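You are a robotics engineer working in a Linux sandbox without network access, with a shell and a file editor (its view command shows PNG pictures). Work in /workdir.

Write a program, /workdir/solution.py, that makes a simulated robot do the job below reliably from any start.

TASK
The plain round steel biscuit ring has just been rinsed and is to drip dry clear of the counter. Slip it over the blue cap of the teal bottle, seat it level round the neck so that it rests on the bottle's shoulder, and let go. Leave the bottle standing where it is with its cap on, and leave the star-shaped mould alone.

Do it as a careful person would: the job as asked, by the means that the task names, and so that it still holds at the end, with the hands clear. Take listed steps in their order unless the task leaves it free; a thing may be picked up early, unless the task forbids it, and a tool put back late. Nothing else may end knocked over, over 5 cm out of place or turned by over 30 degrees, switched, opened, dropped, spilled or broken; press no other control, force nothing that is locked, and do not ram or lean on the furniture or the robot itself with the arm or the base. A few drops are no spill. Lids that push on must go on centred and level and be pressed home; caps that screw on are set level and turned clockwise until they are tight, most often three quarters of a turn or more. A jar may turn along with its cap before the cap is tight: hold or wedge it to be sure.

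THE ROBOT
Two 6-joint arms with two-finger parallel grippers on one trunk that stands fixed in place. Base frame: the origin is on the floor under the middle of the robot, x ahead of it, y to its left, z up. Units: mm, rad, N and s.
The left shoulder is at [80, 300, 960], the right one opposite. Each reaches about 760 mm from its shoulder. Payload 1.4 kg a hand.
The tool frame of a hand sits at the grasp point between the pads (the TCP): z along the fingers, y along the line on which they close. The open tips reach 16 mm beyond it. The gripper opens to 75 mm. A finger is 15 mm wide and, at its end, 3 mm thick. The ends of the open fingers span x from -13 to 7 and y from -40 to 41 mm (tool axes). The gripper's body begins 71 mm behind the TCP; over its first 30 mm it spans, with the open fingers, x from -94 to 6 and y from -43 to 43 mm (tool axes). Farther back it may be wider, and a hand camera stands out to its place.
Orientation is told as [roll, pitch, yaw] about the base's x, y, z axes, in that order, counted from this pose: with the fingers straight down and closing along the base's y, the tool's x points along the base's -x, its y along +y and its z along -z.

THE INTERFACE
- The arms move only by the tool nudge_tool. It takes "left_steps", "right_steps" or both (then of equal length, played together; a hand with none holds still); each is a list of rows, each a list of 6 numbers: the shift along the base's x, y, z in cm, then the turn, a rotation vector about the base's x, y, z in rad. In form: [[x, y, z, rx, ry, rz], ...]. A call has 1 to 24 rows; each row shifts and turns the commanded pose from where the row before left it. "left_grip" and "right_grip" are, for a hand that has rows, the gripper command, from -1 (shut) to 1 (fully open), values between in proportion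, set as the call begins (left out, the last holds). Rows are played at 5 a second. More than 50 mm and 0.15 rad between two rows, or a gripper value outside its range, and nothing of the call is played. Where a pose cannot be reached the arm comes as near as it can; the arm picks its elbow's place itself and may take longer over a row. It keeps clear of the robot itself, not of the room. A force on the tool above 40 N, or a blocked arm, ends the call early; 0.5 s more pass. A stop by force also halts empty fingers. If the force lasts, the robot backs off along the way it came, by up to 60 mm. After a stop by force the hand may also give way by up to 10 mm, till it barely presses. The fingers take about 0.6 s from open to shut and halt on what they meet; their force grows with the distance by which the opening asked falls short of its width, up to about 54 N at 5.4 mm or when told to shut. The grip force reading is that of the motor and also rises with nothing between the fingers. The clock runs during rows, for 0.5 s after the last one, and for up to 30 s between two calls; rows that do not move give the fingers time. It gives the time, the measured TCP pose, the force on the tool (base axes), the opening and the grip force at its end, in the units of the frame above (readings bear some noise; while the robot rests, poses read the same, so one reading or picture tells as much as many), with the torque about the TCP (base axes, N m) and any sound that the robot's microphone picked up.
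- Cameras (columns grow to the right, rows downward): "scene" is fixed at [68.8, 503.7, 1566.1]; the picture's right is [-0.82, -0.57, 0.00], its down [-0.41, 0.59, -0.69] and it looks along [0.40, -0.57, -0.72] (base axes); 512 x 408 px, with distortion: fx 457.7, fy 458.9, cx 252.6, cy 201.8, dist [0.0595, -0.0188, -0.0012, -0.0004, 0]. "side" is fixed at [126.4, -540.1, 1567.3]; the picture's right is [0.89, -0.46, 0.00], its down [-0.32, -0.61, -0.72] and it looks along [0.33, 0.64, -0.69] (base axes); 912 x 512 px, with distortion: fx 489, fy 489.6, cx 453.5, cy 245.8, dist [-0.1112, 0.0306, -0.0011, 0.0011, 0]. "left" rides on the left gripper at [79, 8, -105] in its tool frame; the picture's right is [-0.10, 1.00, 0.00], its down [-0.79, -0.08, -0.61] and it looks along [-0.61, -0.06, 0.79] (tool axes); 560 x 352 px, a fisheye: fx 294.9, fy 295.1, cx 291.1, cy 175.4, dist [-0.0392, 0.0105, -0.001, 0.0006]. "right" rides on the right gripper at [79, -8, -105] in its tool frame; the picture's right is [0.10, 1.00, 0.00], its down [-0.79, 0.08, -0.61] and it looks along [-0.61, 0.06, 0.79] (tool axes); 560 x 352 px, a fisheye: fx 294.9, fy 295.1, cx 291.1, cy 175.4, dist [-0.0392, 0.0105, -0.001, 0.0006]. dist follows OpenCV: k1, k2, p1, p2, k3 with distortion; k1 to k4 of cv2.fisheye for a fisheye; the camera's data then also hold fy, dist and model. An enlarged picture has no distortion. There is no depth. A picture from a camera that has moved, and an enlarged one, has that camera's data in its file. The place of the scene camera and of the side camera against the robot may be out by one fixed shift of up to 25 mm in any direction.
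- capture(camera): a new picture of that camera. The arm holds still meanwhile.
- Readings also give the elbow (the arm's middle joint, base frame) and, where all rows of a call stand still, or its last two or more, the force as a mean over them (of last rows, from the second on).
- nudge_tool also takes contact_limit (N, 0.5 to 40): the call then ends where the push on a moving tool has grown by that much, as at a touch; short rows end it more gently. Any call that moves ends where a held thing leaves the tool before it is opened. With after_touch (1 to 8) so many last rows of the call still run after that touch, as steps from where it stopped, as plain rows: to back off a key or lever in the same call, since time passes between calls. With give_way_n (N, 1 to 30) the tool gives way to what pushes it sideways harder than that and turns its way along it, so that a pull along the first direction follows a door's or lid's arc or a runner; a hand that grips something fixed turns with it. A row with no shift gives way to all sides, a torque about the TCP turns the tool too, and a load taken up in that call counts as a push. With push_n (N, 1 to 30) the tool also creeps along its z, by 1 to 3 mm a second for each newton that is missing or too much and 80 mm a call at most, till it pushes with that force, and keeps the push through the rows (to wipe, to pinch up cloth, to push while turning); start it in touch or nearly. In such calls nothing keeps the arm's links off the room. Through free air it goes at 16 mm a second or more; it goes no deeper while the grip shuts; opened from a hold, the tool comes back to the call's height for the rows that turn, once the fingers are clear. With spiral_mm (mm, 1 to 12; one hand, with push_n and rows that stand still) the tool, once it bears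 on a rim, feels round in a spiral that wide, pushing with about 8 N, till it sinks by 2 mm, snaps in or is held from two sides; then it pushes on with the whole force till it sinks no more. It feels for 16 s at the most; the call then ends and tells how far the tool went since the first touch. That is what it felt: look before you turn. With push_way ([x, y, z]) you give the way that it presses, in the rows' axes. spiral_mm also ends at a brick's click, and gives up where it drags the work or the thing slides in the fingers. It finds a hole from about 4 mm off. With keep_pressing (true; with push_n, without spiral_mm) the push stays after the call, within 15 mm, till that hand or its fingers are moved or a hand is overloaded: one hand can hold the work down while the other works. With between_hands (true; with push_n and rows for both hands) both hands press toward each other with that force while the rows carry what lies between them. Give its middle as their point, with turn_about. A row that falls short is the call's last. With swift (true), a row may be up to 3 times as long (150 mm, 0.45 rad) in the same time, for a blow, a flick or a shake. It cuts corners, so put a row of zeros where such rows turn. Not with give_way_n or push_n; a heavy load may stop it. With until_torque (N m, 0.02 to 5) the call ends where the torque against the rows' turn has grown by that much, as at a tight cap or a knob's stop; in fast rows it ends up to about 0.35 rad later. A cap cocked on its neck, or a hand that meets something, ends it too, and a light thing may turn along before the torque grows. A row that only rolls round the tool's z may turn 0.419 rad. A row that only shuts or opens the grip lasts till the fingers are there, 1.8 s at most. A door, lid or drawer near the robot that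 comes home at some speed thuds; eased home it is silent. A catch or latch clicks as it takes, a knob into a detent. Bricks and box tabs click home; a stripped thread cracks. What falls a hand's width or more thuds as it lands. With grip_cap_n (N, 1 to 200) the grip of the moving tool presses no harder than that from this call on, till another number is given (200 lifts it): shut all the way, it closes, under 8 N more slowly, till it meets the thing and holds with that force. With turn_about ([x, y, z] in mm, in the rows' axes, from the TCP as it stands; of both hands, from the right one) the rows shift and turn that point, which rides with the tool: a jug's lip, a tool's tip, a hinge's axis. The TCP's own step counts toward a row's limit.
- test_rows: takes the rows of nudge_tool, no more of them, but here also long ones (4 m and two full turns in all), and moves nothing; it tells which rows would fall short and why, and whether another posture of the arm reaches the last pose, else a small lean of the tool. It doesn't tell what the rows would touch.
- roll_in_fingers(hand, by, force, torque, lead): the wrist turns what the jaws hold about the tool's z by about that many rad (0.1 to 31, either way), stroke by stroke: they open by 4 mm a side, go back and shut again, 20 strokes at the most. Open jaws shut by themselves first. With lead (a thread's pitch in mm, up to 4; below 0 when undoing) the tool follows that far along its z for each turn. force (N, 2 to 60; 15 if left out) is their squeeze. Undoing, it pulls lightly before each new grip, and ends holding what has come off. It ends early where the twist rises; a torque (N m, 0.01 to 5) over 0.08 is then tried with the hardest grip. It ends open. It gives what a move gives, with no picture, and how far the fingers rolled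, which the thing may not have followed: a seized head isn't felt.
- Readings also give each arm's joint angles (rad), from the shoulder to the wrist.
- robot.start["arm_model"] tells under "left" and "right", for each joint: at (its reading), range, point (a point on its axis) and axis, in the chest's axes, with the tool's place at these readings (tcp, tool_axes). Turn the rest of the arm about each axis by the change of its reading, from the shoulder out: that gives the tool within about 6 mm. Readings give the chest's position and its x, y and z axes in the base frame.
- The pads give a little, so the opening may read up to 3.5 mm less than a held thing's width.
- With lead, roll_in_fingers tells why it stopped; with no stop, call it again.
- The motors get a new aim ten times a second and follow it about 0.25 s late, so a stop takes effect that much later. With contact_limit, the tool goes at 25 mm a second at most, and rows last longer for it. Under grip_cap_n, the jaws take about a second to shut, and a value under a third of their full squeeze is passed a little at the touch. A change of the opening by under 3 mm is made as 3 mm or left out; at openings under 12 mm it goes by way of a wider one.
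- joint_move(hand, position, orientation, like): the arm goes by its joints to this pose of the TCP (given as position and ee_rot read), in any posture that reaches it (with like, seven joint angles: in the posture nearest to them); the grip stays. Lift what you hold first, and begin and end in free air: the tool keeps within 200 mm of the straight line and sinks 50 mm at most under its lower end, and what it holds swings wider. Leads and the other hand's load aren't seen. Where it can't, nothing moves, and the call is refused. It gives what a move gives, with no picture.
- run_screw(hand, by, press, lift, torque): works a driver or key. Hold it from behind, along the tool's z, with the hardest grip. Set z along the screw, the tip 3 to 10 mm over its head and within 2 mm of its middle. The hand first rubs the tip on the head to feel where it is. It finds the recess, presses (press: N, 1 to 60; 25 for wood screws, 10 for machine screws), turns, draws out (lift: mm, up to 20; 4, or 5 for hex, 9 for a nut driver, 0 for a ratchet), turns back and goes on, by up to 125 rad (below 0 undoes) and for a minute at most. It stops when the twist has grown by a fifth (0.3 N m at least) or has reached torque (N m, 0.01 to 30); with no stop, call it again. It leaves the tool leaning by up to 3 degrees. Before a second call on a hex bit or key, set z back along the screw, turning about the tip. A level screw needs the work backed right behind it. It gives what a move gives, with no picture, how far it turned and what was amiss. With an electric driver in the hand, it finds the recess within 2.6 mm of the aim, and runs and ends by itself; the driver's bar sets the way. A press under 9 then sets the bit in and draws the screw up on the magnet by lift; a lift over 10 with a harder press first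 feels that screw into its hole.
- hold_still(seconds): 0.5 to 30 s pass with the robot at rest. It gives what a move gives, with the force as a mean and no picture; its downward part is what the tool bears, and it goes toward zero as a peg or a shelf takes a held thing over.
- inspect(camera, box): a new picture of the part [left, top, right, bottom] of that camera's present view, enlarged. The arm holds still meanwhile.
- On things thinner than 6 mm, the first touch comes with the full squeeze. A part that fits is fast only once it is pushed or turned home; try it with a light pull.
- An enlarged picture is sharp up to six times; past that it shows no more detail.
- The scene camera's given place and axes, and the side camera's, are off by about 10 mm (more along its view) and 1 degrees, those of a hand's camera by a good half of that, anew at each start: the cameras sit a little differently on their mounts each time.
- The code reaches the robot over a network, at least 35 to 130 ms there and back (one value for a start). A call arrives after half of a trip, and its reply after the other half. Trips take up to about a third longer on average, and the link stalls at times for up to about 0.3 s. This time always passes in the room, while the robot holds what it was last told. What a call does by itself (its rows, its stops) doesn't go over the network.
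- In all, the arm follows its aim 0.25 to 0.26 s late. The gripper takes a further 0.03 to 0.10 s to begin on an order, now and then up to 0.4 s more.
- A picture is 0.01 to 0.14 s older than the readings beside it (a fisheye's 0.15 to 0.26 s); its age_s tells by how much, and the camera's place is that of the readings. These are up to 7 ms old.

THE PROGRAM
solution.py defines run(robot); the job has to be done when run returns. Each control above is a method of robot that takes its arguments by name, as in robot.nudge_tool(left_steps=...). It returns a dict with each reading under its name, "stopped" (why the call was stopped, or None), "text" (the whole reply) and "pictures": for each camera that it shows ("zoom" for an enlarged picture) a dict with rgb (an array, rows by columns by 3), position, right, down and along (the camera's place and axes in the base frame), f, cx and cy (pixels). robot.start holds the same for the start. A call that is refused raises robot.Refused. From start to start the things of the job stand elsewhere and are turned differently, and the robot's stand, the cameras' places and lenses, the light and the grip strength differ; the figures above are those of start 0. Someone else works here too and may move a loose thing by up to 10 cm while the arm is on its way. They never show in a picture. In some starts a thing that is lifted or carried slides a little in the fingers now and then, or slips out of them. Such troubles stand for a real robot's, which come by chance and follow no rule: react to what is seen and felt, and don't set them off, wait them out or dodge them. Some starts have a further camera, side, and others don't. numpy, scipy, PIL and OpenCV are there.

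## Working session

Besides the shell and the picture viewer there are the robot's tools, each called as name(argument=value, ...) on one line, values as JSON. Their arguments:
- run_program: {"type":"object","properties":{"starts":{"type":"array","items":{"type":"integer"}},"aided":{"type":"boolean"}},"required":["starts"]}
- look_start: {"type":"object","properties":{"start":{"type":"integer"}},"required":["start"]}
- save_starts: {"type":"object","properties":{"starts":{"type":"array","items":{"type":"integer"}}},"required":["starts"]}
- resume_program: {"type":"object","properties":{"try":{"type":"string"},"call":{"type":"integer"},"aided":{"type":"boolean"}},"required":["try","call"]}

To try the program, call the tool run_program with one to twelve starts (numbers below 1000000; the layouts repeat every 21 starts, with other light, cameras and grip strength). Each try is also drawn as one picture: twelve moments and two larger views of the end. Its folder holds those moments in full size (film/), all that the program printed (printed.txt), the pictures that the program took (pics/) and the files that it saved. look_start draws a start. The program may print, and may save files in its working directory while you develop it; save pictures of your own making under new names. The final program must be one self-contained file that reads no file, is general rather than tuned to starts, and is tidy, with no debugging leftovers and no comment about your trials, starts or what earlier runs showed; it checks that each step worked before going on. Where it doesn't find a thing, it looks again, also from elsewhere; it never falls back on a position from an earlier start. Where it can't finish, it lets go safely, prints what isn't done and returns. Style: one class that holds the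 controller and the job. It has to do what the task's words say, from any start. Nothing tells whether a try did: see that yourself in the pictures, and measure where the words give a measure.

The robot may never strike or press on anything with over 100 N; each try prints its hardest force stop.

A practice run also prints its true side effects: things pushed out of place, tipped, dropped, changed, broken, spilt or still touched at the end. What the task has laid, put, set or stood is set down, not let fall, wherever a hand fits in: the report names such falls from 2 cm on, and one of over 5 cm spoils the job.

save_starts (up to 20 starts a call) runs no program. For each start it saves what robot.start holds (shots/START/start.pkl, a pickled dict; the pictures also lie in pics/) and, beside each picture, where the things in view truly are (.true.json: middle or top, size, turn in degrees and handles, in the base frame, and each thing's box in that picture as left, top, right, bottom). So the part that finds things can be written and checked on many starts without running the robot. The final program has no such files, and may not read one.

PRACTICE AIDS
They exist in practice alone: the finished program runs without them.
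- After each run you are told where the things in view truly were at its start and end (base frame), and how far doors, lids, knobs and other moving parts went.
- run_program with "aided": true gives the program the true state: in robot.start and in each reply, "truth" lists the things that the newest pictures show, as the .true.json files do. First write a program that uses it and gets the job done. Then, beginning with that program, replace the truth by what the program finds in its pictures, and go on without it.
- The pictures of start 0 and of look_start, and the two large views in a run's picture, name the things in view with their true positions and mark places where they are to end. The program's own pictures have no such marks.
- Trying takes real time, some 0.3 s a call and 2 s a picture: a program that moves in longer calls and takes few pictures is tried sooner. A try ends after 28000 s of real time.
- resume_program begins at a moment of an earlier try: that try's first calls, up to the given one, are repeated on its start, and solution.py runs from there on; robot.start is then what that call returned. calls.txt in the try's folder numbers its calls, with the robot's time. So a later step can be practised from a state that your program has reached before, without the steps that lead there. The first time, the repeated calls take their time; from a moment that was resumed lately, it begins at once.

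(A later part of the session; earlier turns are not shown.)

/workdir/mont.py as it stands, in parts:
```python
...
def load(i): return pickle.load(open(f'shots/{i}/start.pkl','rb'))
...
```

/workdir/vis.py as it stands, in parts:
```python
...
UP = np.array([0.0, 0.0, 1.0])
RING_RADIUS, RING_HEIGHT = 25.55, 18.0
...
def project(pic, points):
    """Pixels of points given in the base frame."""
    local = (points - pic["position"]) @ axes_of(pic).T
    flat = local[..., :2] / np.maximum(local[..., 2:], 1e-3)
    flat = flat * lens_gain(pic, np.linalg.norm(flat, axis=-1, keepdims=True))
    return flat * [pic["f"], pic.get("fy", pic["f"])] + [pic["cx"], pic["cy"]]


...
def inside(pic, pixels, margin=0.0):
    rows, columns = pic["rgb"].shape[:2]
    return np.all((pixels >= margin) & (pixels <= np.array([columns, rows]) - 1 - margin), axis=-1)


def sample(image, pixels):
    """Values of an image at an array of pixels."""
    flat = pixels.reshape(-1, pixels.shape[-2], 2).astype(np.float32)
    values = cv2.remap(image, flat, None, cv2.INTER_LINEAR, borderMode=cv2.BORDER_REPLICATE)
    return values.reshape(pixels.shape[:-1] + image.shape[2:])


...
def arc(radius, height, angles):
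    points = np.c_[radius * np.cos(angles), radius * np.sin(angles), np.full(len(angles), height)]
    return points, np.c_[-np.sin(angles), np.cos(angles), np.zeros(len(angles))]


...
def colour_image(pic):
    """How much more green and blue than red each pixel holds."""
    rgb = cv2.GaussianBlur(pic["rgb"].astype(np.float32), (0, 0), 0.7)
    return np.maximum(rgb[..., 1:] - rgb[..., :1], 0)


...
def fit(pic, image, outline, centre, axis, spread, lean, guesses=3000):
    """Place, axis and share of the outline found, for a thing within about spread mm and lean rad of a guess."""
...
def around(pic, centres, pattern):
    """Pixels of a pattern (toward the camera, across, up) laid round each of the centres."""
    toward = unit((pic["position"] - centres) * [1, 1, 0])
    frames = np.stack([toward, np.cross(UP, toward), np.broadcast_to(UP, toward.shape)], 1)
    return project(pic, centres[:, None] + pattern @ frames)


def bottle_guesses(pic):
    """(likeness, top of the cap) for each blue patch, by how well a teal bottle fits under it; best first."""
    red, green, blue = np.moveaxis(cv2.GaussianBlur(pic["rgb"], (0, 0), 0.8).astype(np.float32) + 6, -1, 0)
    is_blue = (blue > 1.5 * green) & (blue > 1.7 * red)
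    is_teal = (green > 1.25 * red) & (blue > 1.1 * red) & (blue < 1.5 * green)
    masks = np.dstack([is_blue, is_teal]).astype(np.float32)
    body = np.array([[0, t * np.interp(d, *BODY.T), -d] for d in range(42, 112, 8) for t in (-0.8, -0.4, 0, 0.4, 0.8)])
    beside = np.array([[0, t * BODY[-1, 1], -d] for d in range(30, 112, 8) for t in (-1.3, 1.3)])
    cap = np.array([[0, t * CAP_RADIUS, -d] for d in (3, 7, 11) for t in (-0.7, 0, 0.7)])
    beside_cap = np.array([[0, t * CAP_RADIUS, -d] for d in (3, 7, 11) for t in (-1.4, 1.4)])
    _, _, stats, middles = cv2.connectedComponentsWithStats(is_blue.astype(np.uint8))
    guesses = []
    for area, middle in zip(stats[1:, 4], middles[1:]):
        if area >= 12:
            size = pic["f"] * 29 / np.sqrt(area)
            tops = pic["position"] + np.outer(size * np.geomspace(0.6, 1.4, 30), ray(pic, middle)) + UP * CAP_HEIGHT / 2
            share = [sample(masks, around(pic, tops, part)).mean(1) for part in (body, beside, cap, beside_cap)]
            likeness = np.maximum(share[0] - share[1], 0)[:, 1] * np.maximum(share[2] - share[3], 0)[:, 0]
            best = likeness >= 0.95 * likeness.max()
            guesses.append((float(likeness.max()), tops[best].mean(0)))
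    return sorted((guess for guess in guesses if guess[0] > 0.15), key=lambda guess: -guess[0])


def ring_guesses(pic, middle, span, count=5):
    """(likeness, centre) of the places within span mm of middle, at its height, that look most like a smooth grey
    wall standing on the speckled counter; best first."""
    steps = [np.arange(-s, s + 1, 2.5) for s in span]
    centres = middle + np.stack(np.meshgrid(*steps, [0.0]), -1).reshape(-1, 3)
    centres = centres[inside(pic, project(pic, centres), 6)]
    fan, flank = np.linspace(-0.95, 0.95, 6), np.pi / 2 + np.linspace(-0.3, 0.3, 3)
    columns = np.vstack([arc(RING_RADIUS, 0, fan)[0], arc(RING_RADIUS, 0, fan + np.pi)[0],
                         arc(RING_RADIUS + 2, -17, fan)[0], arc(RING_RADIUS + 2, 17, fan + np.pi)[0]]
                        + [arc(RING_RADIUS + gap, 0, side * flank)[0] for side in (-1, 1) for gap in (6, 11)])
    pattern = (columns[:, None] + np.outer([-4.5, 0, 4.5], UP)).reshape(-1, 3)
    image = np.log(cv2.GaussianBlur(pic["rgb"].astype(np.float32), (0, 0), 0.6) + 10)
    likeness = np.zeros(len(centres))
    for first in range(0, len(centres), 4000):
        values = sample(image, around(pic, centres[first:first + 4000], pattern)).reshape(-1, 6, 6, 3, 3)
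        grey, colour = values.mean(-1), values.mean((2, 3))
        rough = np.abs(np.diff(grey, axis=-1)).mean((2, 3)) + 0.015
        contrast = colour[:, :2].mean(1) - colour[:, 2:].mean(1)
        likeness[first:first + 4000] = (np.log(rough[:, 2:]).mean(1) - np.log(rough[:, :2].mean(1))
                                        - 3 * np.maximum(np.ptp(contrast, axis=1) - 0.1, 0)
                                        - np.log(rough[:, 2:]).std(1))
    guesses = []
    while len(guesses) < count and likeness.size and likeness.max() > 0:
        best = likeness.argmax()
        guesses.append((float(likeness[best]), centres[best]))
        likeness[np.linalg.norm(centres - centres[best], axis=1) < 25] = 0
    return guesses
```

```bash
cd /workdir && cat t1.py t2.py t3.py && nproc && free -g && cat shots/0/pics/*scene.true.json | head -120
```

```text
import pickle,glob,time,sys
import vis
from vis import *
np.set_printoptions(suppress=True,precision=1,linewidth=170)
def draw(pic,outline,c,a,col=(255,255,0),im=None):
    im=pic['rgb'].copy() if im is None else im
    for p in project(pic,outline(pic,c,a)[0]):
        if inside(pic,p): im[int(round(p[1])),int(round(p[0]))]=col
    return im
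if __name__=='__main__':
  for st in (0,5,8):
    for e in pickle.load(open(f'runs/006_start{st}/log.pkl','rb')):
        pic=e['pic']; tag=e['tag']; out=f'{st} {tag:13s}'
        if st==0 and tag=='lift': break
        if 'bottle' not in tag:
            T=np.array(e['ring']['centre']); t=time.time()
            c,a,q=fit(pic,steel_image(pic),ring_outline,T,UP,8,.05)
            d=np.linalg.norm(T-pic['position'])
            out+=f' ring {c-T} tilt {np.degrees(a[:2])} q {q:.2f} dist {np.linalg.norm(c-pic["position"])/d:.3f} t {time.time()-t:.1f}'
        if 'bottle' in tag or tag in('before','above','around','low','seat','open','after'):
            T=np.array(e['cap']['centre'])+8*UP
            c,a,q=fit(pic,colour_image(pic),bottle_outline,T,UP,8,.05)
            out+=f' | bottle {c-T} tilt {np.degrees(a[:2])} q {q:.2f} dist {np.linalg.norm(c-pic["position"])/np.linalg.norm(T-pic["position"]):.3f}'
        print(out)
import pickle
from t1 import *
ims=[]
for st,tags in ((0,('far','mid','hover')),(0,('before','above','around','low')),(0,('lift',)),(5,('far','mid','hover')),(8,('far','mid','hover')),(8,('far',))):
    L=[e for e in pickle.load(open(f'runs/006_start{st}/log.pkl','rb')) if e['tag'] in tags]
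    pic=dict(L[0]['pic']); pic['rgb']=np.max([e['pic']['rgb'] for e in L],0);  p,R=L[0]['pose']
    o=finger_outline(R,L[0]['width'])
    c,a,q=fit(pic,steel_image(pic),o,p,R[:,0],5,.015)
    print(st,tags,L[0]['width'],(c-p)@R,np.degrees(a@R)[1:],round(q,2),np.linalg.norm(c-pic['position']))
    ims.append(draw(pic,o,c,a)[350:480,80:500])
cv2.imwrite('pics/z.png',cv2.resize(np.vstack([np.hstack(ims[k:k+2]) for k in (0,2,4)]),None,fx=2,fy=2,interpolation=cv2.INTER_CUBIC)[...,::-1])
import pickle,json,glob,time
from t1 import *
for i in range(40):
    s=pickle.load(open(f'shots/{i}/start.pkl','rb')); th={}
    for f in glob.glob(f'shots/{i}/pics/*.true.json'):
        for t in json.load(open(f))['things']: th[t['name']]=np.array(t['centre'])
    out=f'{i}'
    for cam in('scene','side'):
        pic=s['pictures'][cam]; t=time.time()
        g=bottle_guesses(pic)
        if not g: out+=' | nobottle'; continue
        top=g[0][1]; e=top-th['lid']-8*UP
        r=ring_guesses(pic,np.array([600,0,top[2]-110]),(220,450))
        px=project(pic,th['round biscuit mould']); sc=pic['f']/np.linalg.norm(pic['position']-top)
        d=[np.linalg.norm(project(pic,c)-px)/sc for _,c in r]
        rank=[k for k,x in enumerate(d) if x<35]
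        out+=f' | B {g[0][0]:.2f}/{g[1][0] if len(g)>1 else 0:.2f} {e.round().astype(int)} R {rank} {" ".join("%.2f"%x[0] for x in r[:3])}'
    print(out)
print(time.time()-t)
2
               total        used        free      shared  buff/cache   available
Mem:               3           0           3           0           0           3
Swap:              0           0           0
{"time_s": 0.0, "things": [{"name": "round biscuit mould", "centre": [590.0, -10.0, 909.0], "size": [52.0, 49.0, 18.0], "yaw": -90.0, "tilt": 0, "foot_top_z": [900.0, 918.0], "box": [178, 165, 204, 188]}, {"name": "hand gel bottle", "centre": [530.0, 120.0, 958.0], "size": [71.0, 71.0, 116.0], "yaw": -90.0, "tilt": 0, "foot_top_z": [900.0, 1016.0], "box": [147, 190, 190, 238]}, {"name": "coin", "centre": [550.0, -250.0, 901.0], "size": [24.0, 24.0, 2.0], "yaw": -90.0, "tilt": 0, "foot_top_z": [900.0, 902.0], "box": [264, 125, 274, 133]}, {"name": "fried pastel", "centre": [582.0, 292.0, 916.0], "size": [101.0, 63.0, 24.0], "yaw": -85.0, "tilt": 0, "foot_top_z": [904.0, 928.0], "box": [50, 251, 109, 302]}, {"name": "pastel tray", "centre": [580.0, 400.0, 907.0], "size": [360.0, 140.0, 15.0], "yaw": -90.0, "tilt": 0, "foot_top_z": [900.0, 915.0], "box": [-10, 230, 122, 412]}, {"name": "fried pastel", "centre": [579.0, 400.0, 916.0], "size": [101.0, 63.0, 24.0], "yaw": -87.0, "tilt": 0, "foot_top_z": [904.0, 928.0], "box": [-9, 295, 60, 356]}, {"name": "debit card", "centre": [520.0, -100.0, 900.0], "size": [86.0, 54.0, 1.0], "yaw": -78.0, "tilt": 0, "foot_top_z": [900.0, 901.0], "box": [223, 154, 261, 184]}, {"name": "lid", "centre": [530.0, 120.0, 1011.0], "size": [30.0, 30.0, 16.0], "yaw": -90.0, "tilt": 0, "foot_top_z": [1003.0, 1019.0], "box": [155, 178, 173, 197]}, {"name": "fried pastel",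 "centre": [580.0, 509.0, 916.0], "size": [101.0, 63.0, 24.0], "yaw": -88.0, "tilt": 0, "foot_top_z": [904.0, 928.0], "box": [-10, 353, -3, 376]}, {"name": "star biscuit mould", "centre": [630.0, -143.0, 909.0], "size": [58.0, 61.0, 18.0], "yaw": -90.0, "tilt": 0, "foot_top_z": [900.0, 918.0], "box": [200, 128, 227, 150]}, {"name": "terminal confirm key", "centre": [707.0, -248.0, 931.0], "handles": [[707.0, -248.0, 935.0]], "moves": "slides", "axis": [0.0, 0.0, -1.0], "now": -0.0, "shut_open": [0.0, 4.0], "box": [211, 94, 220, 101]}, {"name": "terminal zero key", "centre": [707.0, -220.0, 931.0], "handles": [[707.0, -220.0, 935.0]], "moves": "slides", "axis": [0.0, 0.0, -1.0], "now": -0.0, "shut_open": [0.0, 4.0], "box": [204, 99, 213, 107]}, {"name": "terminal clear key", "centre": [707.0, -192.0, 931.0], "handles": [[707.0, -192.0, 935.0]], "moves": "slides", "axis": [0.0, 0.0, -1.0], "now": -0.0, "shut_open": [0.0, 4.0], "box": [196, 104, 206, 112]}, {"name": "cash drawer", "centre": [646.0, -550.0, 941.0], "handles": [[488.0, -550.0, 943.0]], "moves": "slides", "axis": [-1.0, 0.0, 0.0], "now": 0.0, "shut_open": [0.0, 272.0], "box": [298, 15, 374, 109]}, {"name": "terminal nine key", "centre": [732.0, -248.0, 931.0], "handles": [[732.0, -248.0, 935.0]], "moves": "slides", "axis": [0.0, 0.0, -1.0], "now": -0.0, "shut_open": [0.0, 4.0], "box": [203, 90, 212, 98]}, {"name": "terminal eight key", "centre": [732.0, -220.0, 931.0], "handles": [[732.0, -220.0, 935.0]], "moves": "slides", "axis": [0.0, 0.0, -1.0], "now": -0.0, "shut_open": [0.0, 4.0], "box": [196, 95, 205, 103]}]}
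```

```bash
cd /workdir && cat mont.py summ.py; python - <<'E'
import cv2,numpy as np,pickle
ims=[]
for i in range(12):
    s=pickle.load(open(f'shots/{i}/start.pkl','rb'))
    p=s['pictures']['scene']
    ims.append(cv2.resize(p['rgb'],(512,408)))
cv2.imwrite('pics/m_scene.png',np.vstack([np.hstack(ims[k:k+4]) for k in (0,4,8)])[...,::-1])
for i in range(40):
    s=pickle.load(open(f'shots/{i}/start.pkl','rb'))
    print(i,[(c,np.round(s['pictures'][c]['position']).astype(int).tolist(),round(s['pictures'][c]['f']),s['pictures'][c]['rgb'].shape[:2]) for c in('scene','side')], np.round(s['left_position']).astype(int))
E
```

```text
import pickle,cv2,numpy as np,sys
def load(i): return pickle.load(open(f'shots/{i}/start.pkl','rb'))
for k in range(0,24,12):
    ims=[load(i)['pictures']['scene']['rgb'].copy() for i in range(k,k+12)]
    for j,im in enumerate(ims): cv2.putText(im,str(k+j),(5,25),0,0.9,(255,255,0),2)
    m=np.vstack([np.hstack(ims[r*4:r*4+4]) for r in range(3)])
    cv2.imwrite(f'pics/m_scene{k}.png',m[...,::-1])
ims=[load(i)['pictures']['side']['rgb'].copy() for i in [0,3,5,13]]
cv2.imwrite('pics/m_side.png',np.vstack([np.hstack(ims[r*2:r*2+2]) for r in range(2)])[...,::-1])
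import json,pickle,glob,os
import numpy as np
for i in sorted(int(x) for x in os.listdir('shots')):
    s=pickle.load(open(f'shots/{i}/start.pkl','rb'))
    th={}
    for f in glob.glob(f'shots/{i}/pics/*.true.json'):
        for t in json.load(open(f))['things']: th[t['name']]=t
    print(i,list(s['pictures']),s['left_position'],s['right_position'],s['chest position'], s['pictures']['scene']['position'], s['pictures']['scene']['rgb'].shape)
    for n in ['round biscuit mould','star biscuit mould','hand gel bottle','lid']:
        t=th.get(n)
        print('    ',n,t and (t['centre'],t['size'],t['yaw'],t['foot_top_z']))
    print('    ',[k for k in th if 'key' not in k])
0 [('scene', [69, 504, 1566], 458, (408, 512)), ('side', [126, -540, 1567], 489, (512, 912))] [306 300 886]
1 [('scene', [177, -577, 1552], 386, (408, 512)), ('side', [56, 431, 1620], 586, (512, 912))] [306 298 885]
2 [('scene', [30, 502, 1534], 458, (408, 512)), ('side', [61, -730, 1873], 646, (512, 912))] [307 300 886]
3 [('scene', [269, 408, 1704], 441, (408, 512)), ('side', [-32, -668, 1824], 646, (512, 912))] [399 297 888]
4 [('scene', [1071, -316, 1462], 547, (408, 512)), ('side', [-114, 645, 1842], 646, (512, 912))] [306 298 885]
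5 [('scene', [288, -581, 1562], 365, (408, 512)), ('side', [1113, -214, 1530], 646, (512, 912))] [396 301 887]
6 [('scene', [99, 456, 1628], 463, (408, 512)), ('side', [158, -496, 1629], 490, (512, 912))] [307 298 885]
7 [('scene', [915, -459, 1564], 547, (408, 512)), ('side', [954, 165, 1704], 646, (512, 912))] [398 303 886]
8 [('scene', [152, 441, 1627], 436, (408, 512)), ('side', [223, -484, 1627], 537, (512, 912))] [397 301 885]
9 [('scene', [105, -662, 1948], 547, (408, 512)), ('side', [114, 393, 1685], 646, (512, 912))] [308 298 885]
10 [('scene', [176, 489, 1649], 467, (408, 512)), ('side', [-50, -624, 1902], 646, (512, 912))] [306 302 884]
11 [('scene', [757, -535, 1595], 547, (408, 512)), ('side', [252, 550, 1587], 646, (512, 912))] [397 299 885]
12 [('scene', [76, -452, 1620], 396, (408, 512)), ('side', [-16, 862, 2278], 646, (512, 912))] [304 302 887]
13 [('scene', [146, -657, 1933], 521, (408, 512)), ('side', [963, -237, 1673], 646, (512, 912))] [396 300 886]
14 [('scene', [51, 757, 1841], 547, (408, 512)), ('side', [35, -491, 1551], 492, (512, 912))] [305 298 887]
15 [('scene', [120, -875, 1738], 547, (408, 512)), ('side', [179, 592, 1534], 564, (512, 912))] [308 298 885]
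16 [('scene', [228, -481, 1637], 437, (408, 512)), ('side', [156, 430, 1637], 538, (512, 912))] [398 300 886]
17 [('scene', [190, 514, 1630], 468, (408, 512)), ('side', [-94, -622, 1876], 646, (512, 912))] [306 300 884]
18 [('scene', [726, -645, 1452], 527, (408, 512)), ('side', [80, 842, 1763], 646, (512, 912))] [307 298 884]
19 [('scene', [50, 586, 1979], 547, (408, 512)), ('side', [56, -591, 1980], 646, (512, 912))] [307 298 885]
20 [('scene', [131, -458, 1648], 396, (408, 512)), ('side', [9, 674, 1898], 646, (512, 912))] [306 300 885]
21 [('scene', [-59, -716, 1818], 547, (408, 512)), ('side', [120, 518, 1590], 559, (512, 912))] [306 300 885]
22 [('scene', [192, -564, 1574], 385, (408, 512)), ('side', [22, 456, 1573], 579, (512, 912))] [306 300 885]
23 [('scene', [137, -823, 1812], 547, (408, 512)), ('side', [195, 560, 1585], 565, (512, 912))] [307 300 886]
24 [('scene', [254, -520, 1612], 433, (408, 512)), ('side', [301, 541, 1612], 538, (512, 912))] [398 302 888]
25 [('scene', [474, -493, 1705], 547, (408, 512)), ('side', [-39, 436, 1536], 558, (512, 912))] [306 300 885]
26 [('scene', [942, -334, 1638], 547, (408, 512)), ('side', [255, -874, 1757], 649, (512, 912))] [396 300 887]
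27 [('scene', [180, -616, 1504], 398, (408, 512)), ('side', [121, 824, 1803], 646, (512, 912))] [306 298 885]
28 [('scene', [866, 579, 1474], 547, (408, 512)), ('side', [620, -518, 1658], 646, (512, 912))] [398 300 886]
29 [('scene', [71, 986, 2174], 547, (408, 512)), ('side', [306, 441, 1698], 541, (512, 912))] [397 301 885]
30 [('scene', [91, 468, 1618], 460, (408, 512)), ('side', [164, -485, 1643], 490, (512, 912))] [307 301 885]
31 [('scene', [42, 582, 1978], 547, (408, 512)), ('side', [3, -691, 1878], 646, (512, 912))] [306 298 884]
32 [('scene', [1039, -434, 1454], 547, (408, 512)), ('side', [937, 545, 1451], 646, (512, 912))] [397 301 886]
33 [('scene', [190, -544, 1603], 394, (408, 512)), ('side', [743, 629, 1468], 646, (512, 912))] [304 300 887]
34 [('scene', [892, 393, 1643], 547, (408, 512)), ('side', [152, -824, 1776], 642, (512, 912))] [396 302 886]
35 [('scene', [12, 477, 1542], 459, (408, 512)), ('side', [170, -587, 1543], 489, (512, 912))] [305 298 887]
36 [('scene', [54, -709, 1886], 547, (408, 512)), ('side', [589, -491, 1687], 646, (512, 912))] [308 298 885]
37 [('scene', [231, -530, 1589], 429, (408, 512)), ('side', [65, 500, 1500], 539, (512, 912))] [398 300 885]
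38 [('scene', [178, -643, 1464], 401, (408, 512)), ('side', [124, 788, 1845], 646, (512, 912))] [306 300 884]
39 [('scene', [139, -610, 1486], 398, (408, 512)), ('side', [1086, -746, 1669], 646, (512, 912))] [307 298 884]
```

View /workdir/pics/m_scene.png

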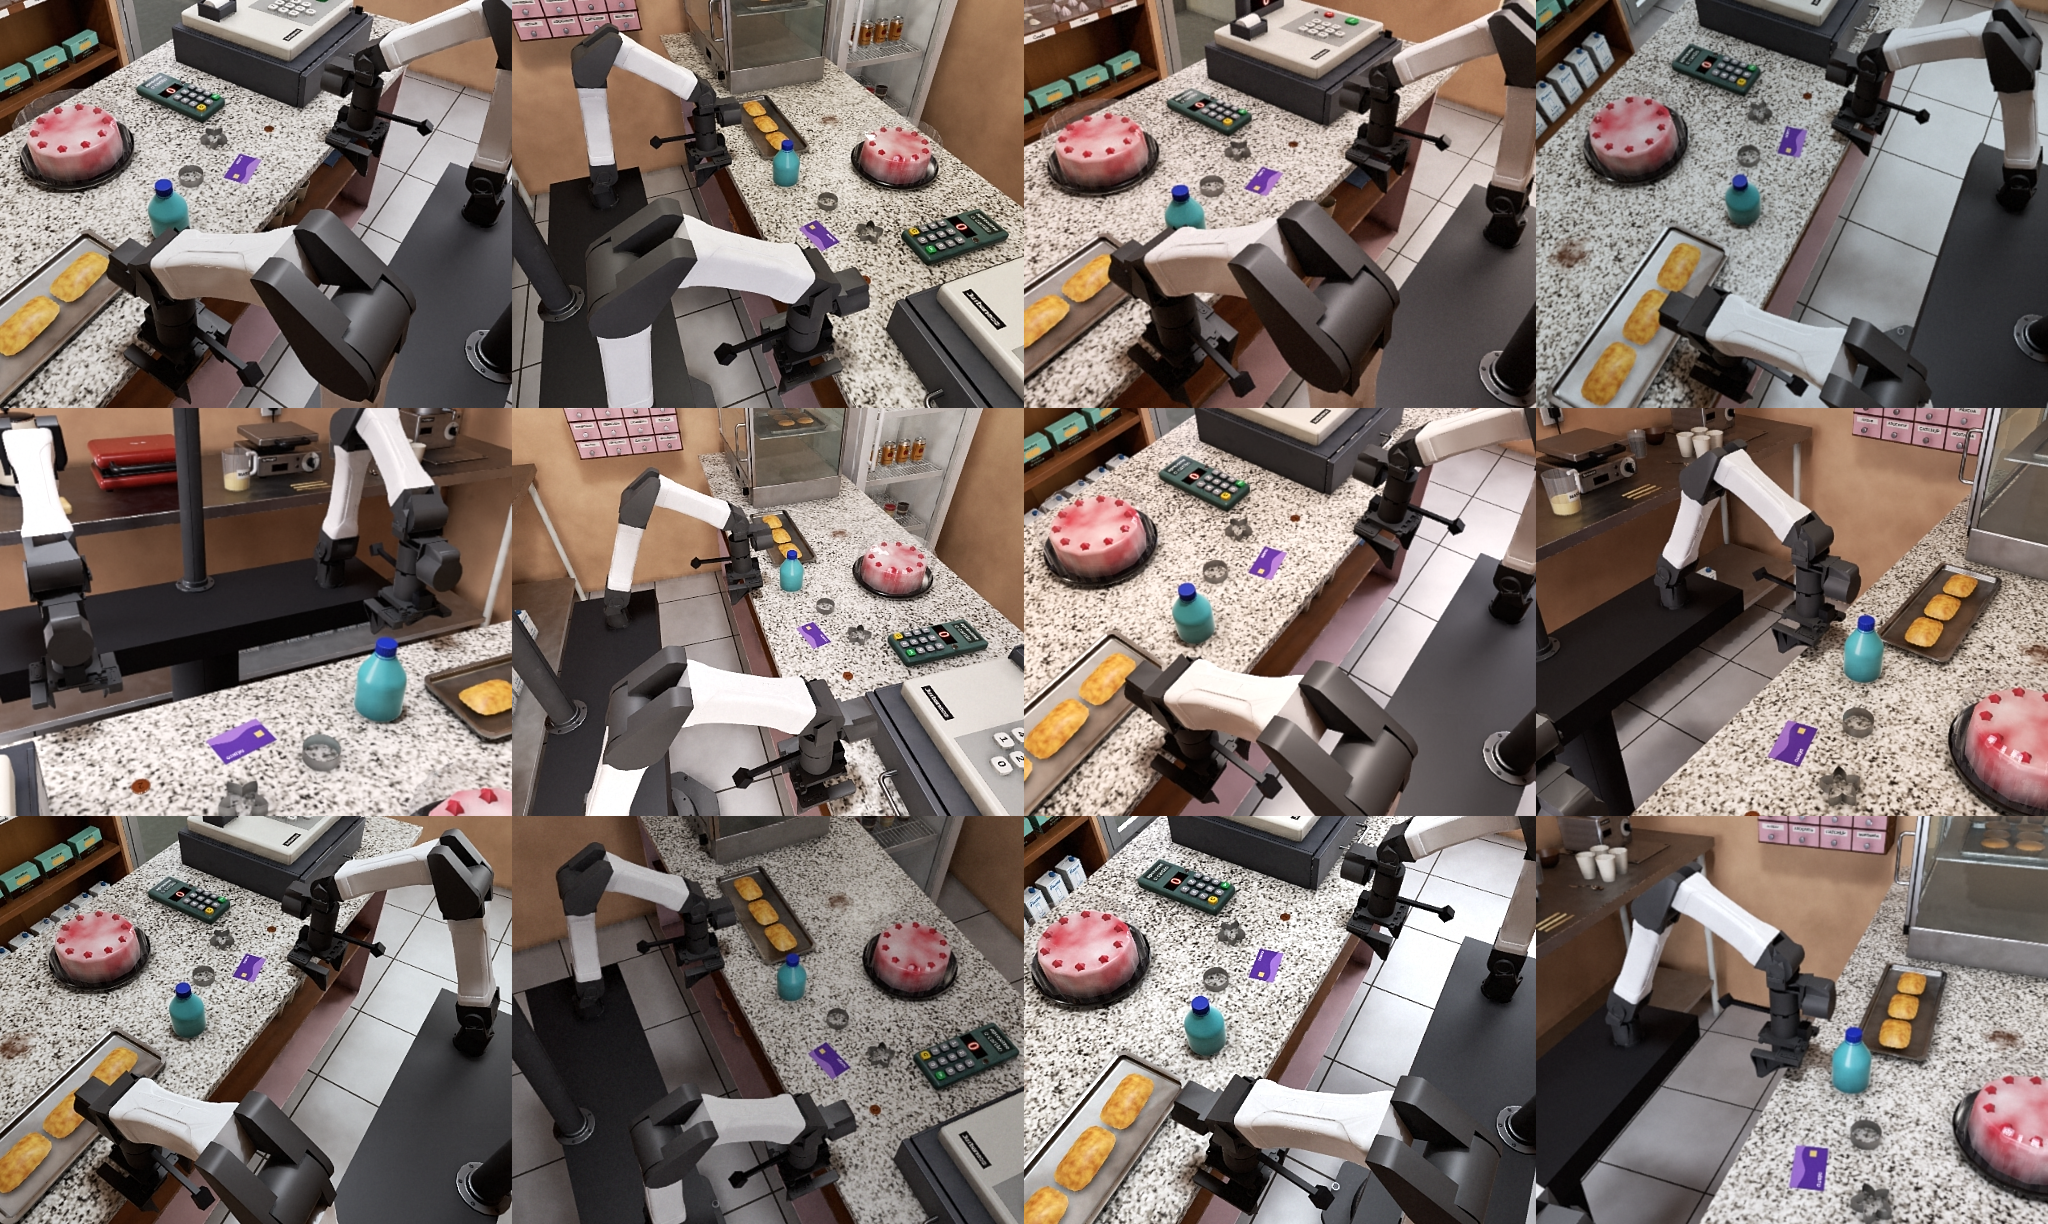

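```bash
cd /workdir && python - <<'E'
import re
s=open('vis.py').read()
s=s.replace("for t in (-0.8, -0.4, 0, 0.4, 0.8)])","for t in (-0.9, -0.8, 0, 0.8, 0.9)])").replace("for d in range(30, 112, 8) for t in (-1.3, 1.3)])","for d in range(56, 112, 8) for t in (-1.2, -1.1, 1.1, 1.2)])")
open('vis.py','w').write(s)
E
cat > t3.py <<'E'
import pickle,json,glob,time
from t1 import *
for i in range(40):
    s=pickle.load(open(f'shots/{i}/start.pkl','rb')); th={}
    for f in glob.glob(f'shots/{i}/pics/*.true.json'):
        for t in json.load(open(f))['things']: th[t['name']]=np.array(t['centre'])
    out=f'{i}'
    for cam in('scene','side'):
        pic=s['pictures'][cam]; t=time.time()
        g=bottle_guesses(pic)
        if not g: out+=' | nobottle'; continue
        top=g[0][1]; e0=top-th['lid']-8*UP
        top,ax,q=fit(pic,colour_image(pic),bottle_outline,top,UP,15,.01); e=top-th['lid']-8*UP
        r=ring_guesses(pic,np.array([600,0,top[2]-110]),(220,450))
        px=project(pic,th['round biscuit mould']); sc=pic['f']/np.linalg.norm(pic['position']-top)
        d=[np.linalg.norm(project(pic,c)-px)/sc for _,c in r]
        rank=[k for k,x in enumerate(d) if x<35]
        out+=f' | B {g[0][0]:.2f} {e0.round().astype(int)} {e.round().astype(int)} q{q:.2f} R {rank} {" ".join("%.2f"%x[0] for x in r[:3])}'
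    print(out)
print(time.time()-t)
E
python t3.py
```

```text
0 | B 1.00 [ 16 -17 -29] [ 12 -14 -25] q0.84 R [] 1.10 0.99 0.87 | B 1.00 [-14  36 -24] [-13  38 -25] q0.96 R [] 1.27 1.17 1.11
1 | B 0.92 [ 14  32 -26] [ 16  39 -32] q0.96 R [] 1.50 1.22 1.12 | B 1.00 [ 45 -13 -54] [ 40 -11 -48] q0.84 R [] 1.19 0.99 0.85
2 | B 0.85 [ 47 -28 -69] [ 42 -24 -64] q0.76 R [] 1.15 0.97 0.95 | B 1.00 [ 36  65 -56] [ 33  61 -52] q0.96 R [] 1.74 1.13 1.12
3 | B 0.99 [ -9 -19 -44] [ -9 -20 -44] q0.77 R [] 1.16 0.87 0.79 | B 1.00 [ 30  43 -74] [ 28  40 -69] q0.90 R [] 1.62 1.31 1.00
4 | B 1.00 [-10  -2  -5] [-6 -6 -2] q0.95 R [] 1.09 0.91 0.71 | B 1.00 [ 39 -37 -51] [ 37 -35 -48] q0.83 R [] 1.14 0.92 0.86
5 | B 0.96 [ 29  34 -65] [ 31  33 -66] q0.93 R [] 1.25 1.14 1.09 | B 1.00 [-32  15 -32] [-21   7 -23] q0.91 R [] 1.43 1.10 0.96
6 | B 0.97 [ 35 -32 -48] [ 27 -27 -37] q0.87 R [] 1.09 0.89 0.83 | B 1.00 [ 15  46 -51] [ 12  41 -47] q0.96 R [] 1.18 1.01 0.98
7 | B 1.00 [-18  46 -27] [-16  43 -25] q0.96 R [] 1.04 0.87 0.81 | B 0.98 [ -1  16 -36] [  0  15 -34] q0.91 R [] 1.19 1.09 1.00
8 | B 1.00 [ 30 -14 -38] [ 24 -10 -31] q0.89 R [] 1.37 1.23 0.95 | B 1.00 [ 24  39 -30] [ 22  35 -26] q0.94 R [] 1.27 1.20 1.15
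9 | B 1.00 [ 25  30 -52] [ 25  28 -51] q0.92 R [] 1.05 1.02 0.96 | B 0.99 [ 10 -16 -39] [  6 -14 -32] q0.81 R [] 0.96 0.96 0.87
10 | B 1.00 [  2 -20 -26] [ -2 -15 -17] q0.87 R [] 1.15 0.99 0.96 | B 1.00 [  5  34 -44] [  4  31 -41] q0.97 R [] 1.62 1.22 1.06
11 | B 1.00 [ 9 -6  2] [ 8  0 -2] q0.96 R [] 0.96 0.81 0.69 | B 0.46 [ 60 -64 -88] [ 58 -63 -84] q0.43 R [4] 1.39 1.17 1.07
12 | B 0.96 [ 48  54 -37] [ 48  53 -36] q0.95 R [] 1.26 1.05 0.99 | B 0.99 [ 58 -33 -79] [ 56 -33 -76] q0.86 R [] 1.38 1.01 0.91
13 | B 1.00 [ 55  35 -63] [ 54  34 -63] q0.96 R [] 1.09 1.09 0.99 | B 1.00 [ -1   9 -45] [  6   1 -32] q0.93 R [] 0.98 0.88 0.82
14 | B 0.99 [ 35 -51 -78] [ 30 -46 -71] q0.89 R [] 1.50 1.35 0.95 | B 0.99 [ 52  19 -39] [ 49  15 -35] q0.90 R [] 1.54 1.23 1.10
15 | B 1.00 [ 36  52 -76] [ 36  51 -76] q0.97 R [] 1.37 1.19 1.14 | B 0.92 [ 43 -20 -32] [ 37 -12 -23] q0.74 R [] 1.55 1.42 1.35
16 | B 1.00 [ 15  21 -43] [ 11  15 -37] q0.90 R [] 1.01 1.00 0.99 | B 1.00 [ 23 -38 -39] [ 17 -32 -30] q0.87 R [] 1.21 1.02 1.00
17 | B 0.99 [ 27 -34 -28] [ 22 -29 -19] q0.87 R [] 1.56 1.05 1.01 | B 0.99 [ 49  30 -64] [ 47  27 -59] q0.92 R [] 1.27 1.19 1.00
18 | B 0.91 [-22  -1  16] [-26   7  12] q0.95 R [] 1.03 1.03 1.01 | B 1.00 [ 52 -68 -64] [ 48 -60 -55] q0.83 R [] 0.91 0.87 0.84
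19 | B 0.99 [ 15 -15 -43] [ 13 -14 -39] q0.80 R [] 0.98 0.95 0.91 | B 1.00 [ -3  23 -44] [ -3  23 -44] q0.96 R [] 1.11 0.90 0.77
20 | B 0.99 [ -7  36 -20] [ -5  39 -23] q0.96 R [] 1.02 0.96 0.90 | B 1.00 [ 18 -21 -41] [ 14 -17 -35] q0.87 R [] 1.38 1.20 1.08
21 | B 1.00 [ 29  18 -24] [ 30  20 -27] q0.95 R [] 1.50 1.07 1.03 | B 0.99 [ 38 -23 -52] [ 31 -17 -43] q0.83 R [] 1.32 1.22 0.93
22 | B 0.98 [ -1  47 -46] [  2  52 -50] q0.96 R [] 1.57 1.17 1.10 | B 0.93 [ 14  -5 -44] [  7  -1 -36] q0.76 R [] 1.04 0.97 0.94
23 | B 0.99 [ 42  21 -53] [ 42  18 -51] q0.96 R [] 1.29 1.24 1.07 | B 1.00 [ 28 -25 -40] [ 21 -17 -30] q0.89 R [] 1.63 1.26 1.03
24 | B 1.00 [ 11  34 -47] [ 11  32 -46] q0.94 R [] 1.06 1.00 0.97 | B 0.99 [ 37 -19 -69] [ 33 -14 -62] q0.82 R [] 1.25 1.12 0.95
25 | B 0.98 [-20  30 -49] [-20  30 -50] q0.96 R [] 0.89 0.88 0.83 | B 0.87 [ 34 -29 -54] [ 24 -25 -45] q0.75 R [] 1.67 1.49 1.21
26 | B 0.99 [ -9  31 -23] [ -7  26 -18] q0.93 R [] 1.07 0.98 0.83 | B 1.00 [ 24  84 -60] [ 24  78 -57] q0.89 R [] 1.20 1.17 1.13
27 | B 1.00 [-2  8 -3] [ 0 13 -7] q0.95 R [] 1.47 1.25 1.23 | B 0.97 [ 21 -55 -56] [ 18 -50 -51] q0.87 R [] 1.29 1.12 1.10
28 | B 0.96 [ -7  16 -13] [ -5  16 -10] q0.86 R [4] 1.04 0.99 0.87 | B 1.00 [  1  32 -19] [  1  27 -16] q0.95 R [] 1.70 1.18 1.09
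29 | B 0.96 [  38  -82 -104] [  37  -81 -101] q0.83 R [] 1.34 0.83 0.79 | B 0.99 [ -4 -15 -37] [ -6 -12 -31] q0.77 R [] 1.08 0.93 0.90
30 | B 0.99 [ -1   6 -22] [ -4   8 -18] q0.89 R [] 1.02 0.99 0.93 | B 1.00 [ 25  26 -29] [ 24  23 -28] q0.96 R [] 1.12 1.11 0.96
31 | B 0.96 [  1 -30 -72] [  0 -31 -71] q0.79 R [] 0.94 0.91 0.89 | B 1.00 [ 16  32 -46] [ 14  28 -42] q0.96 R [] 1.36 1.32 1.27
32 | B 0.95 [ -3   5 -24] [ -3   4 -23] q0.94 R [] 1.59 1.38 1.29 | B 1.00 [ -5 -22 -39] [  7 -13 -23] q0.87 R [] 1.32 1.27 1.22
33 | B 0.96 [ -1  70 -26] [ -2  71 -26] q0.96 R [] 1.06 0.89 0.87 | B 1.00 [-20 -28 -49] [-11  -8 -29] q0.87 R [] 1.16 0.93 0.85
34 | B 0.98 [  5   1 -43] [  7   2 -37] q0.84 R [4] 1.53 0.89 0.85 | B 1.00 [  9  -2 -24] [ 11   5 -29] q0.96 R [] 1.74 1.40 1.31
35 | B 0.99 [ 36   0 -31] [ 30   4 -25] q0.83 R [] 0.99 0.98 0.84 | B 1.00 [ 22  36 -25] [ 23  38 -27] q0.96 R [] 1.70 1.48 1.29
36 | B 1.00 [ 38  23 -64] [ 40  24 -66] q0.97 R [] 1.25 1.19 1.09 | B 1.00 [  4  -1 -27] [  3   1 -29] q0.95 R [] 1.13 1.05 0.97
37 | B 0.99 [ 12  60 -30] [ 12  58 -28] q0.95 R [] 1.17 1.15 1.11 | B 0.98 [ 39 -19 -51] [ 27  -9 -39] q0.81 R [] 2.13 2.09 1.92
38 | B 0.99 [ 19  14 -21] [ 22  20 -25] q0.97 R [] 1.99 1.35 1.15 | B 1.00 [  8 -35 -52] [  6 -32 -47] q0.90 R [] 1.22 1.18 1.18
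39 | B 0.98 [21 -2  8] [23  3  5] q0.95 R [] 1.41 1.41 1.28 | B 1.00 [  0   2 -25] [ -1   4 -26] q0.96 R [] 1.43 1.37 1.27
0.961536169052124
```

```bash
cd /workdir && python t1.py 2>&1 | grep -E "scene|side" ; python - <<'E'
import cv2,numpy as np,pickle,json,glob
ims=[]
for i in range(32):
  for cam in ('scene',):
    s=pickle.load(open(f'shots/{i}/start.pkl','rb'))
    p=s['pictures'][cam]
    t=[t for t in json.load(open(f'shots/{i}/pics/000_{cam}.true.json'))['things'] if t['name'].startswith('round')]
    if not t: ims.append(np.zeros((240,240,3),np.uint8)); continue
    b=t[0]['box']; u,v=(b[0]+b[2])//2,(b[1]+b[3])//2
    im=cv2.copyMakeBorder(p['rgb'],40,40,40,40,cv2.BORDER_CONSTANT)[v:v+80,u:u+80]
    ims.append(cv2.resize(im,(240,240),interpolation=cv2.INTER_CUBIC))
cv2.imwrite('pics/z.png',np.vstack([np.hstack(ims[k:k+8]) for k in range(0,32,8)])[...,::-1])
E
```

```text
0 scene_ring    ring [-14.2   9.6   6.4] tilt [ 0.1 -1.1] q 0.82 dist 0.983 t 0.2
0 scene_bottle  | bottle [-8.2  2.3 -1.2] tilt [-0.2 -0.1] q 0.74 dist 0.994
0 side_ring     ring [ -0.4 -15.3  -9.2] tilt [-3.1  1.1] q 0.31 dist 0.998 t 0.2
0 side_bottle   | bottle [-25.5  13.8  -6.3] tilt [ 0.4 -1. ] q 0.85 dist 1.003
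5 scene_ring    ring [-10.3  13.1   8. ] tilt [-1.5  0.6] q 0.37 dist 1.001 t 0.1
5 scene_bottle  | bottle [ 14.6  -9.4 -19.7] tilt [-1.7 -0.7] q 0.31 dist 1.007
5 side_ring     ring [  4.4 -14.6   3. ] tilt [-0.9  0.8] q 0.83 dist 0.988 t 0.2
5 side_bottle   | bottle [-2.  -9.2 -5.7] tilt [ 0.4 -0.2] q 0.88 dist 1.000
8 scene_ring    ring [ 2.9 11.8 -0.5] tilt [ 0.5 -0.7] q 0.80 dist 0.996 t 0.1
8 scene_bottle  | bottle [ 7.6  6.2 -8.1] tilt [-0.5  0.6] q 0.80 dist 1.008
8 side_ring     ring [1.6 9.6 7.4] tilt [0.8 0.5] q 0.75 dist 0.999 t 0.1
8 side_bottle   | bottle [ 7.  13.4 -1. ] tilt [-0.4 -0.9] q 0.82 dist 1.013
```

View /workdir/pics/z.png

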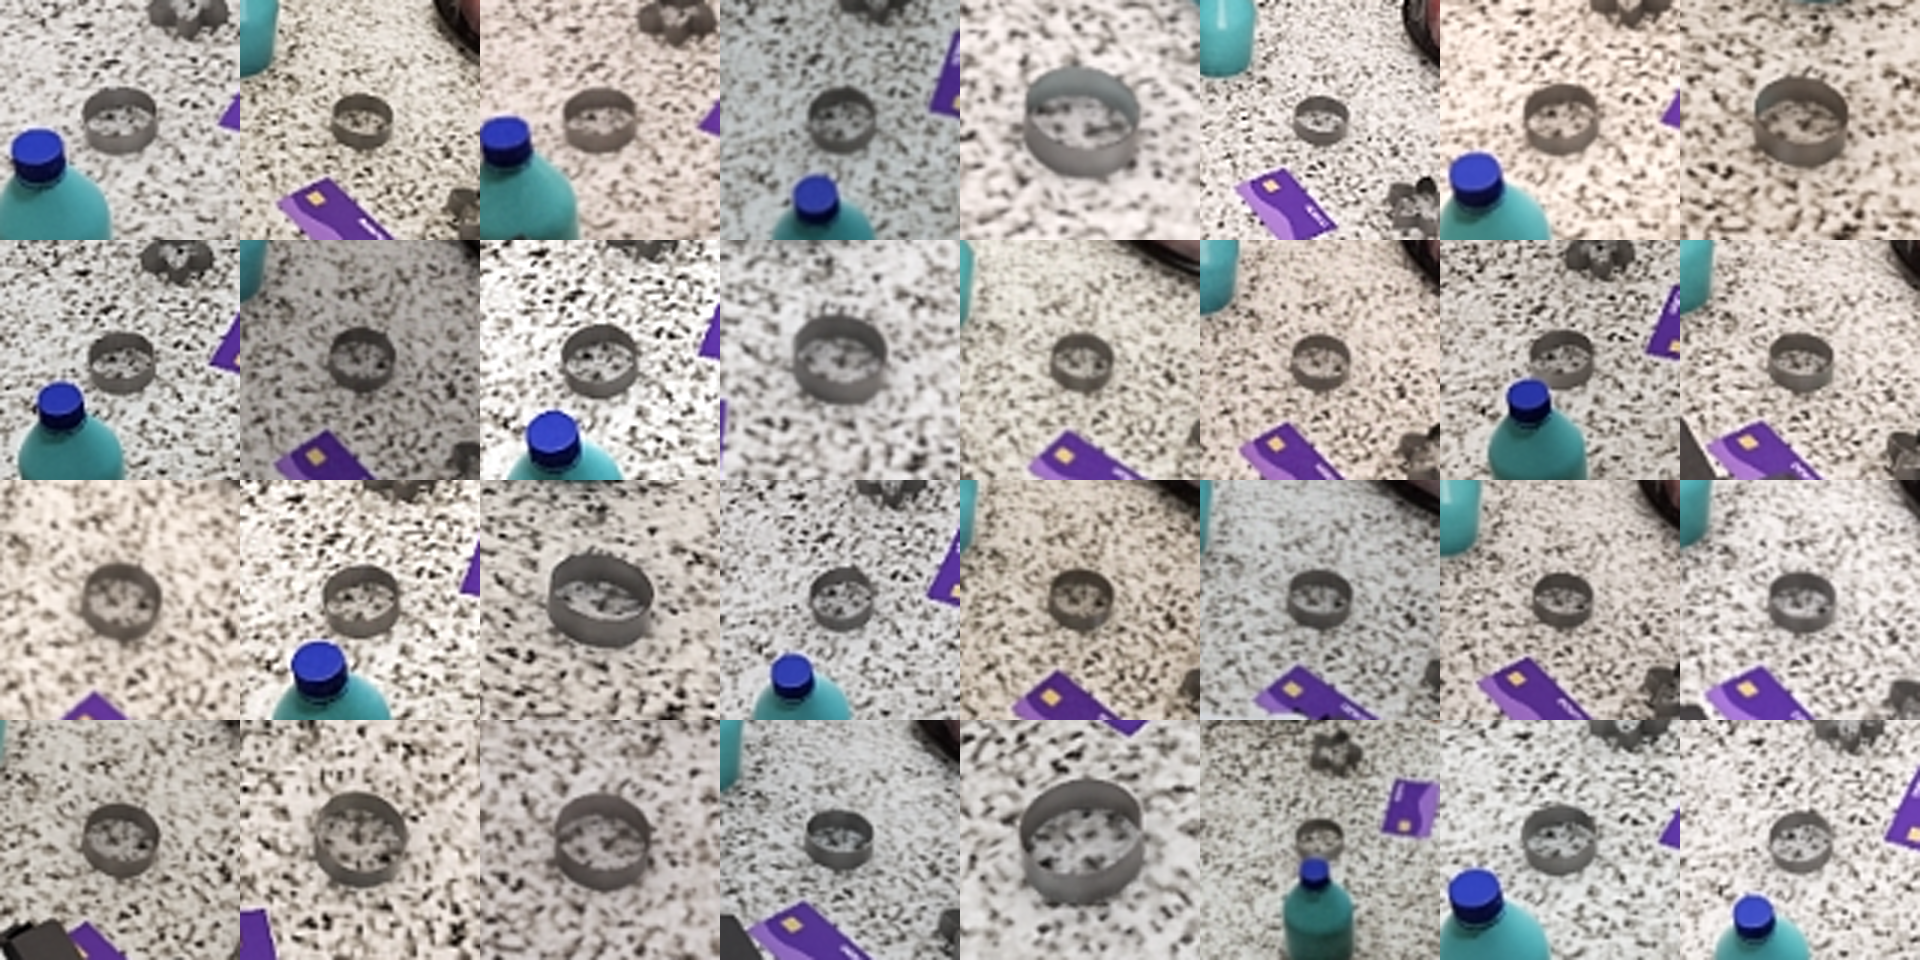

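```bash
cd /workdir && python - <<'E'
s=open('vis.py').read()
i=s.index('def ring_guesses')
s=s[:i]+'''def ring_guesses(pic, middle, span, count=5):
    """(likeness, centre) of the places within span mm of middle, at its height, that look most like a smooth grey
    wall standing on the brighter counter; best first."""
    steps = [np.arange(-s, s + 1, 2.5) for s in span]
    centres = middle + np.stack(np.meshgrid(*steps, [0.0]), -1).reshape(-1, 3)
    centres = centres[inside(pic, project(pic, centres), 6)]
    angles = np.linspace(-np.pi, np.pi, 24, endpoint=False)
    wall, _ = arc(RING_RADIUS, 0, angles)
    rise = -np.outer(np.cos(angles), UP)
    pattern = np.stack([wall - 4 * rise, wall, wall + 4 * rise]
                       + [wall * (1 + gap / RING_RADIUS) + rise * RING_HEIGHT / 2 for gap in (5, 9, 13)], 1)
    broad = np.abs(np.cos(angles)) > 0.45
    image = np.log(pic["rgb"].astype(np.float32) + 10)
    likeness = np.zeros(len(centres))
    for first in range(0, len(centres), 4000):
        part = slice(first, first + 4000)
        values = sample(image, around(pic, centres[part], pattern.reshape(-1, 3))).reshape(-1, 24, 6, 3)
        step = values[:, :, 3:].mean(2) - values[:, :, :3].mean(2)
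        darker = step.mean(-1).reshape(-1, 8, 3).mean(-1)
        rough = values[:, broad, :3].mean(-1).std(-1).mean(1)
        tinted = np.ptp(step.mean(1), axis=-1)
        likeness[part] = np.clip(darker, -0.4, 0.4).mean(1) - 2 * rough - np.maximum(tinted - 0.1, 0)
    guesses = []
    while len(guesses) < count and likeness.size and likeness.max() > 0:
        best = likeness.argmax()
        guesses.append((float(likeness[best]), centres[best]))
        likeness[np.linalg.norm(centres - centres[best], axis=1) < 25] = 0
    return guesses
'''
open('vis.py','w').write(s)
E
cat > t3.py <<'E'
import pickle,json,glob,time
from t1 import *
for i in range(40):
    s=pickle.load(open(f'shots/{i}/start.pkl','rb')); th={}
    for f in glob.glob(f'shots/{i}/pics/*.true.json'):
        for t in json.load(open(f))['things']: th[t['name']]=np.array(t['centre'])
    out=f'{i}'
    for cam in('scene','side'):
        pic=s['pictures'][cam]; t=time.time()
        r=ring_guesses(pic,np.array([600,0,909+(15 if i%2 else -15)]),(220,450))
        sc=pic['f']/np.linalg.norm(pic['position']-th['lid'])
        def rank(n):
            px=project(pic,th[n]); d=[np.linalg.norm(project(pic,c)-px)/sc for _,c in r]
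            return [k for k,x in enumerate(d) if x<45]
        out+=f' | R {rank("round biscuit mould")} S {rank("star biscuit mould")} {" ".join("%.2f"%x[0] for x in r[:5])}'
    print(out)
print(time.time()-t)
E
python t3.py
```

```text
0 | R [0] S [1] 0.35 0.25 0.22 0.20 0.19 | R [0] S [3] 0.35 0.25 0.20 0.18 0.17
1 | R [0] S [] 0.34 0.19 0.17 0.17 0.17 | R [0] S [3] 0.32 0.22 0.19 0.16 0.16
2 | R [0] S [2] 0.32 0.23 0.21 0.18 0.17 | R [0] S [1] 0.36 0.18 0.18 0.17 0.16
3 | R [1] S [] 0.32 0.27 0.23 0.21 0.21 | R [1] S [] 0.23 0.21 0.16 0.16 0.15
4 | R [0] S [1] 0.30 0.17 0.15 0.15 0.15 | R [0] S [2] 0.35 0.23 0.22 0.20 0.19
5 | R [0] S [] 0.29 0.20 0.19 0.19 0.18 | R [0] S [4] 0.29 0.26 0.23 0.22 0.21
6 | R [0] S [1] 0.34 0.22 0.22 0.20 0.19 | R [0] S [1] 0.37 0.21 0.18 0.18 0.17
7 | R [0] S [] 0.33 0.21 0.18 0.17 0.16 | R [] S [3] 0.23 0.22 0.20 0.18 0.16
8 | R [0] S [1] 0.36 0.24 0.22 0.21 0.17 | R [0] S [3] 0.36 0.28 0.25 0.21 0.20
9 | R [0] S [1] 0.33 0.18 0.17 0.16 0.16 | R [0] S [2] 0.31 0.20 0.20 0.18 0.18
10 | R [0] S [1] 0.34 0.25 0.21 0.20 0.20 | R [0] S [1] 0.37 0.20 0.17 0.16 0.13
11 | R [0] S [2] 0.32 0.18 0.18 0.17 0.15 | R [0] S [1] 0.25 0.24 0.22 0.19 0.19
12 | R [0] S [3] 0.37 0.26 0.23 0.19 0.18 | R [0] S [1] 0.36 0.23 0.22 0.20 0.18Traceback (most recent call last):
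  File "/workdir/t3.py", line 15, in <module>
    out+=f' | R {rank("round biscuit mould")} S {rank("star biscuit mould")} {" ".join("%.2f"%x[0] for x in r[:5])}'
                                                 ~~~~^^^^^^^^^^^^^^^^^^^^^^
  File "/workdir/t3.py", line 13, in rank
    px=project(pic,th[n]); d=[np.linalg.norm(project(pic,c)-px)/sc for _,c in r]
                   ~~^^^
KeyError: 'star biscuit mould'
```

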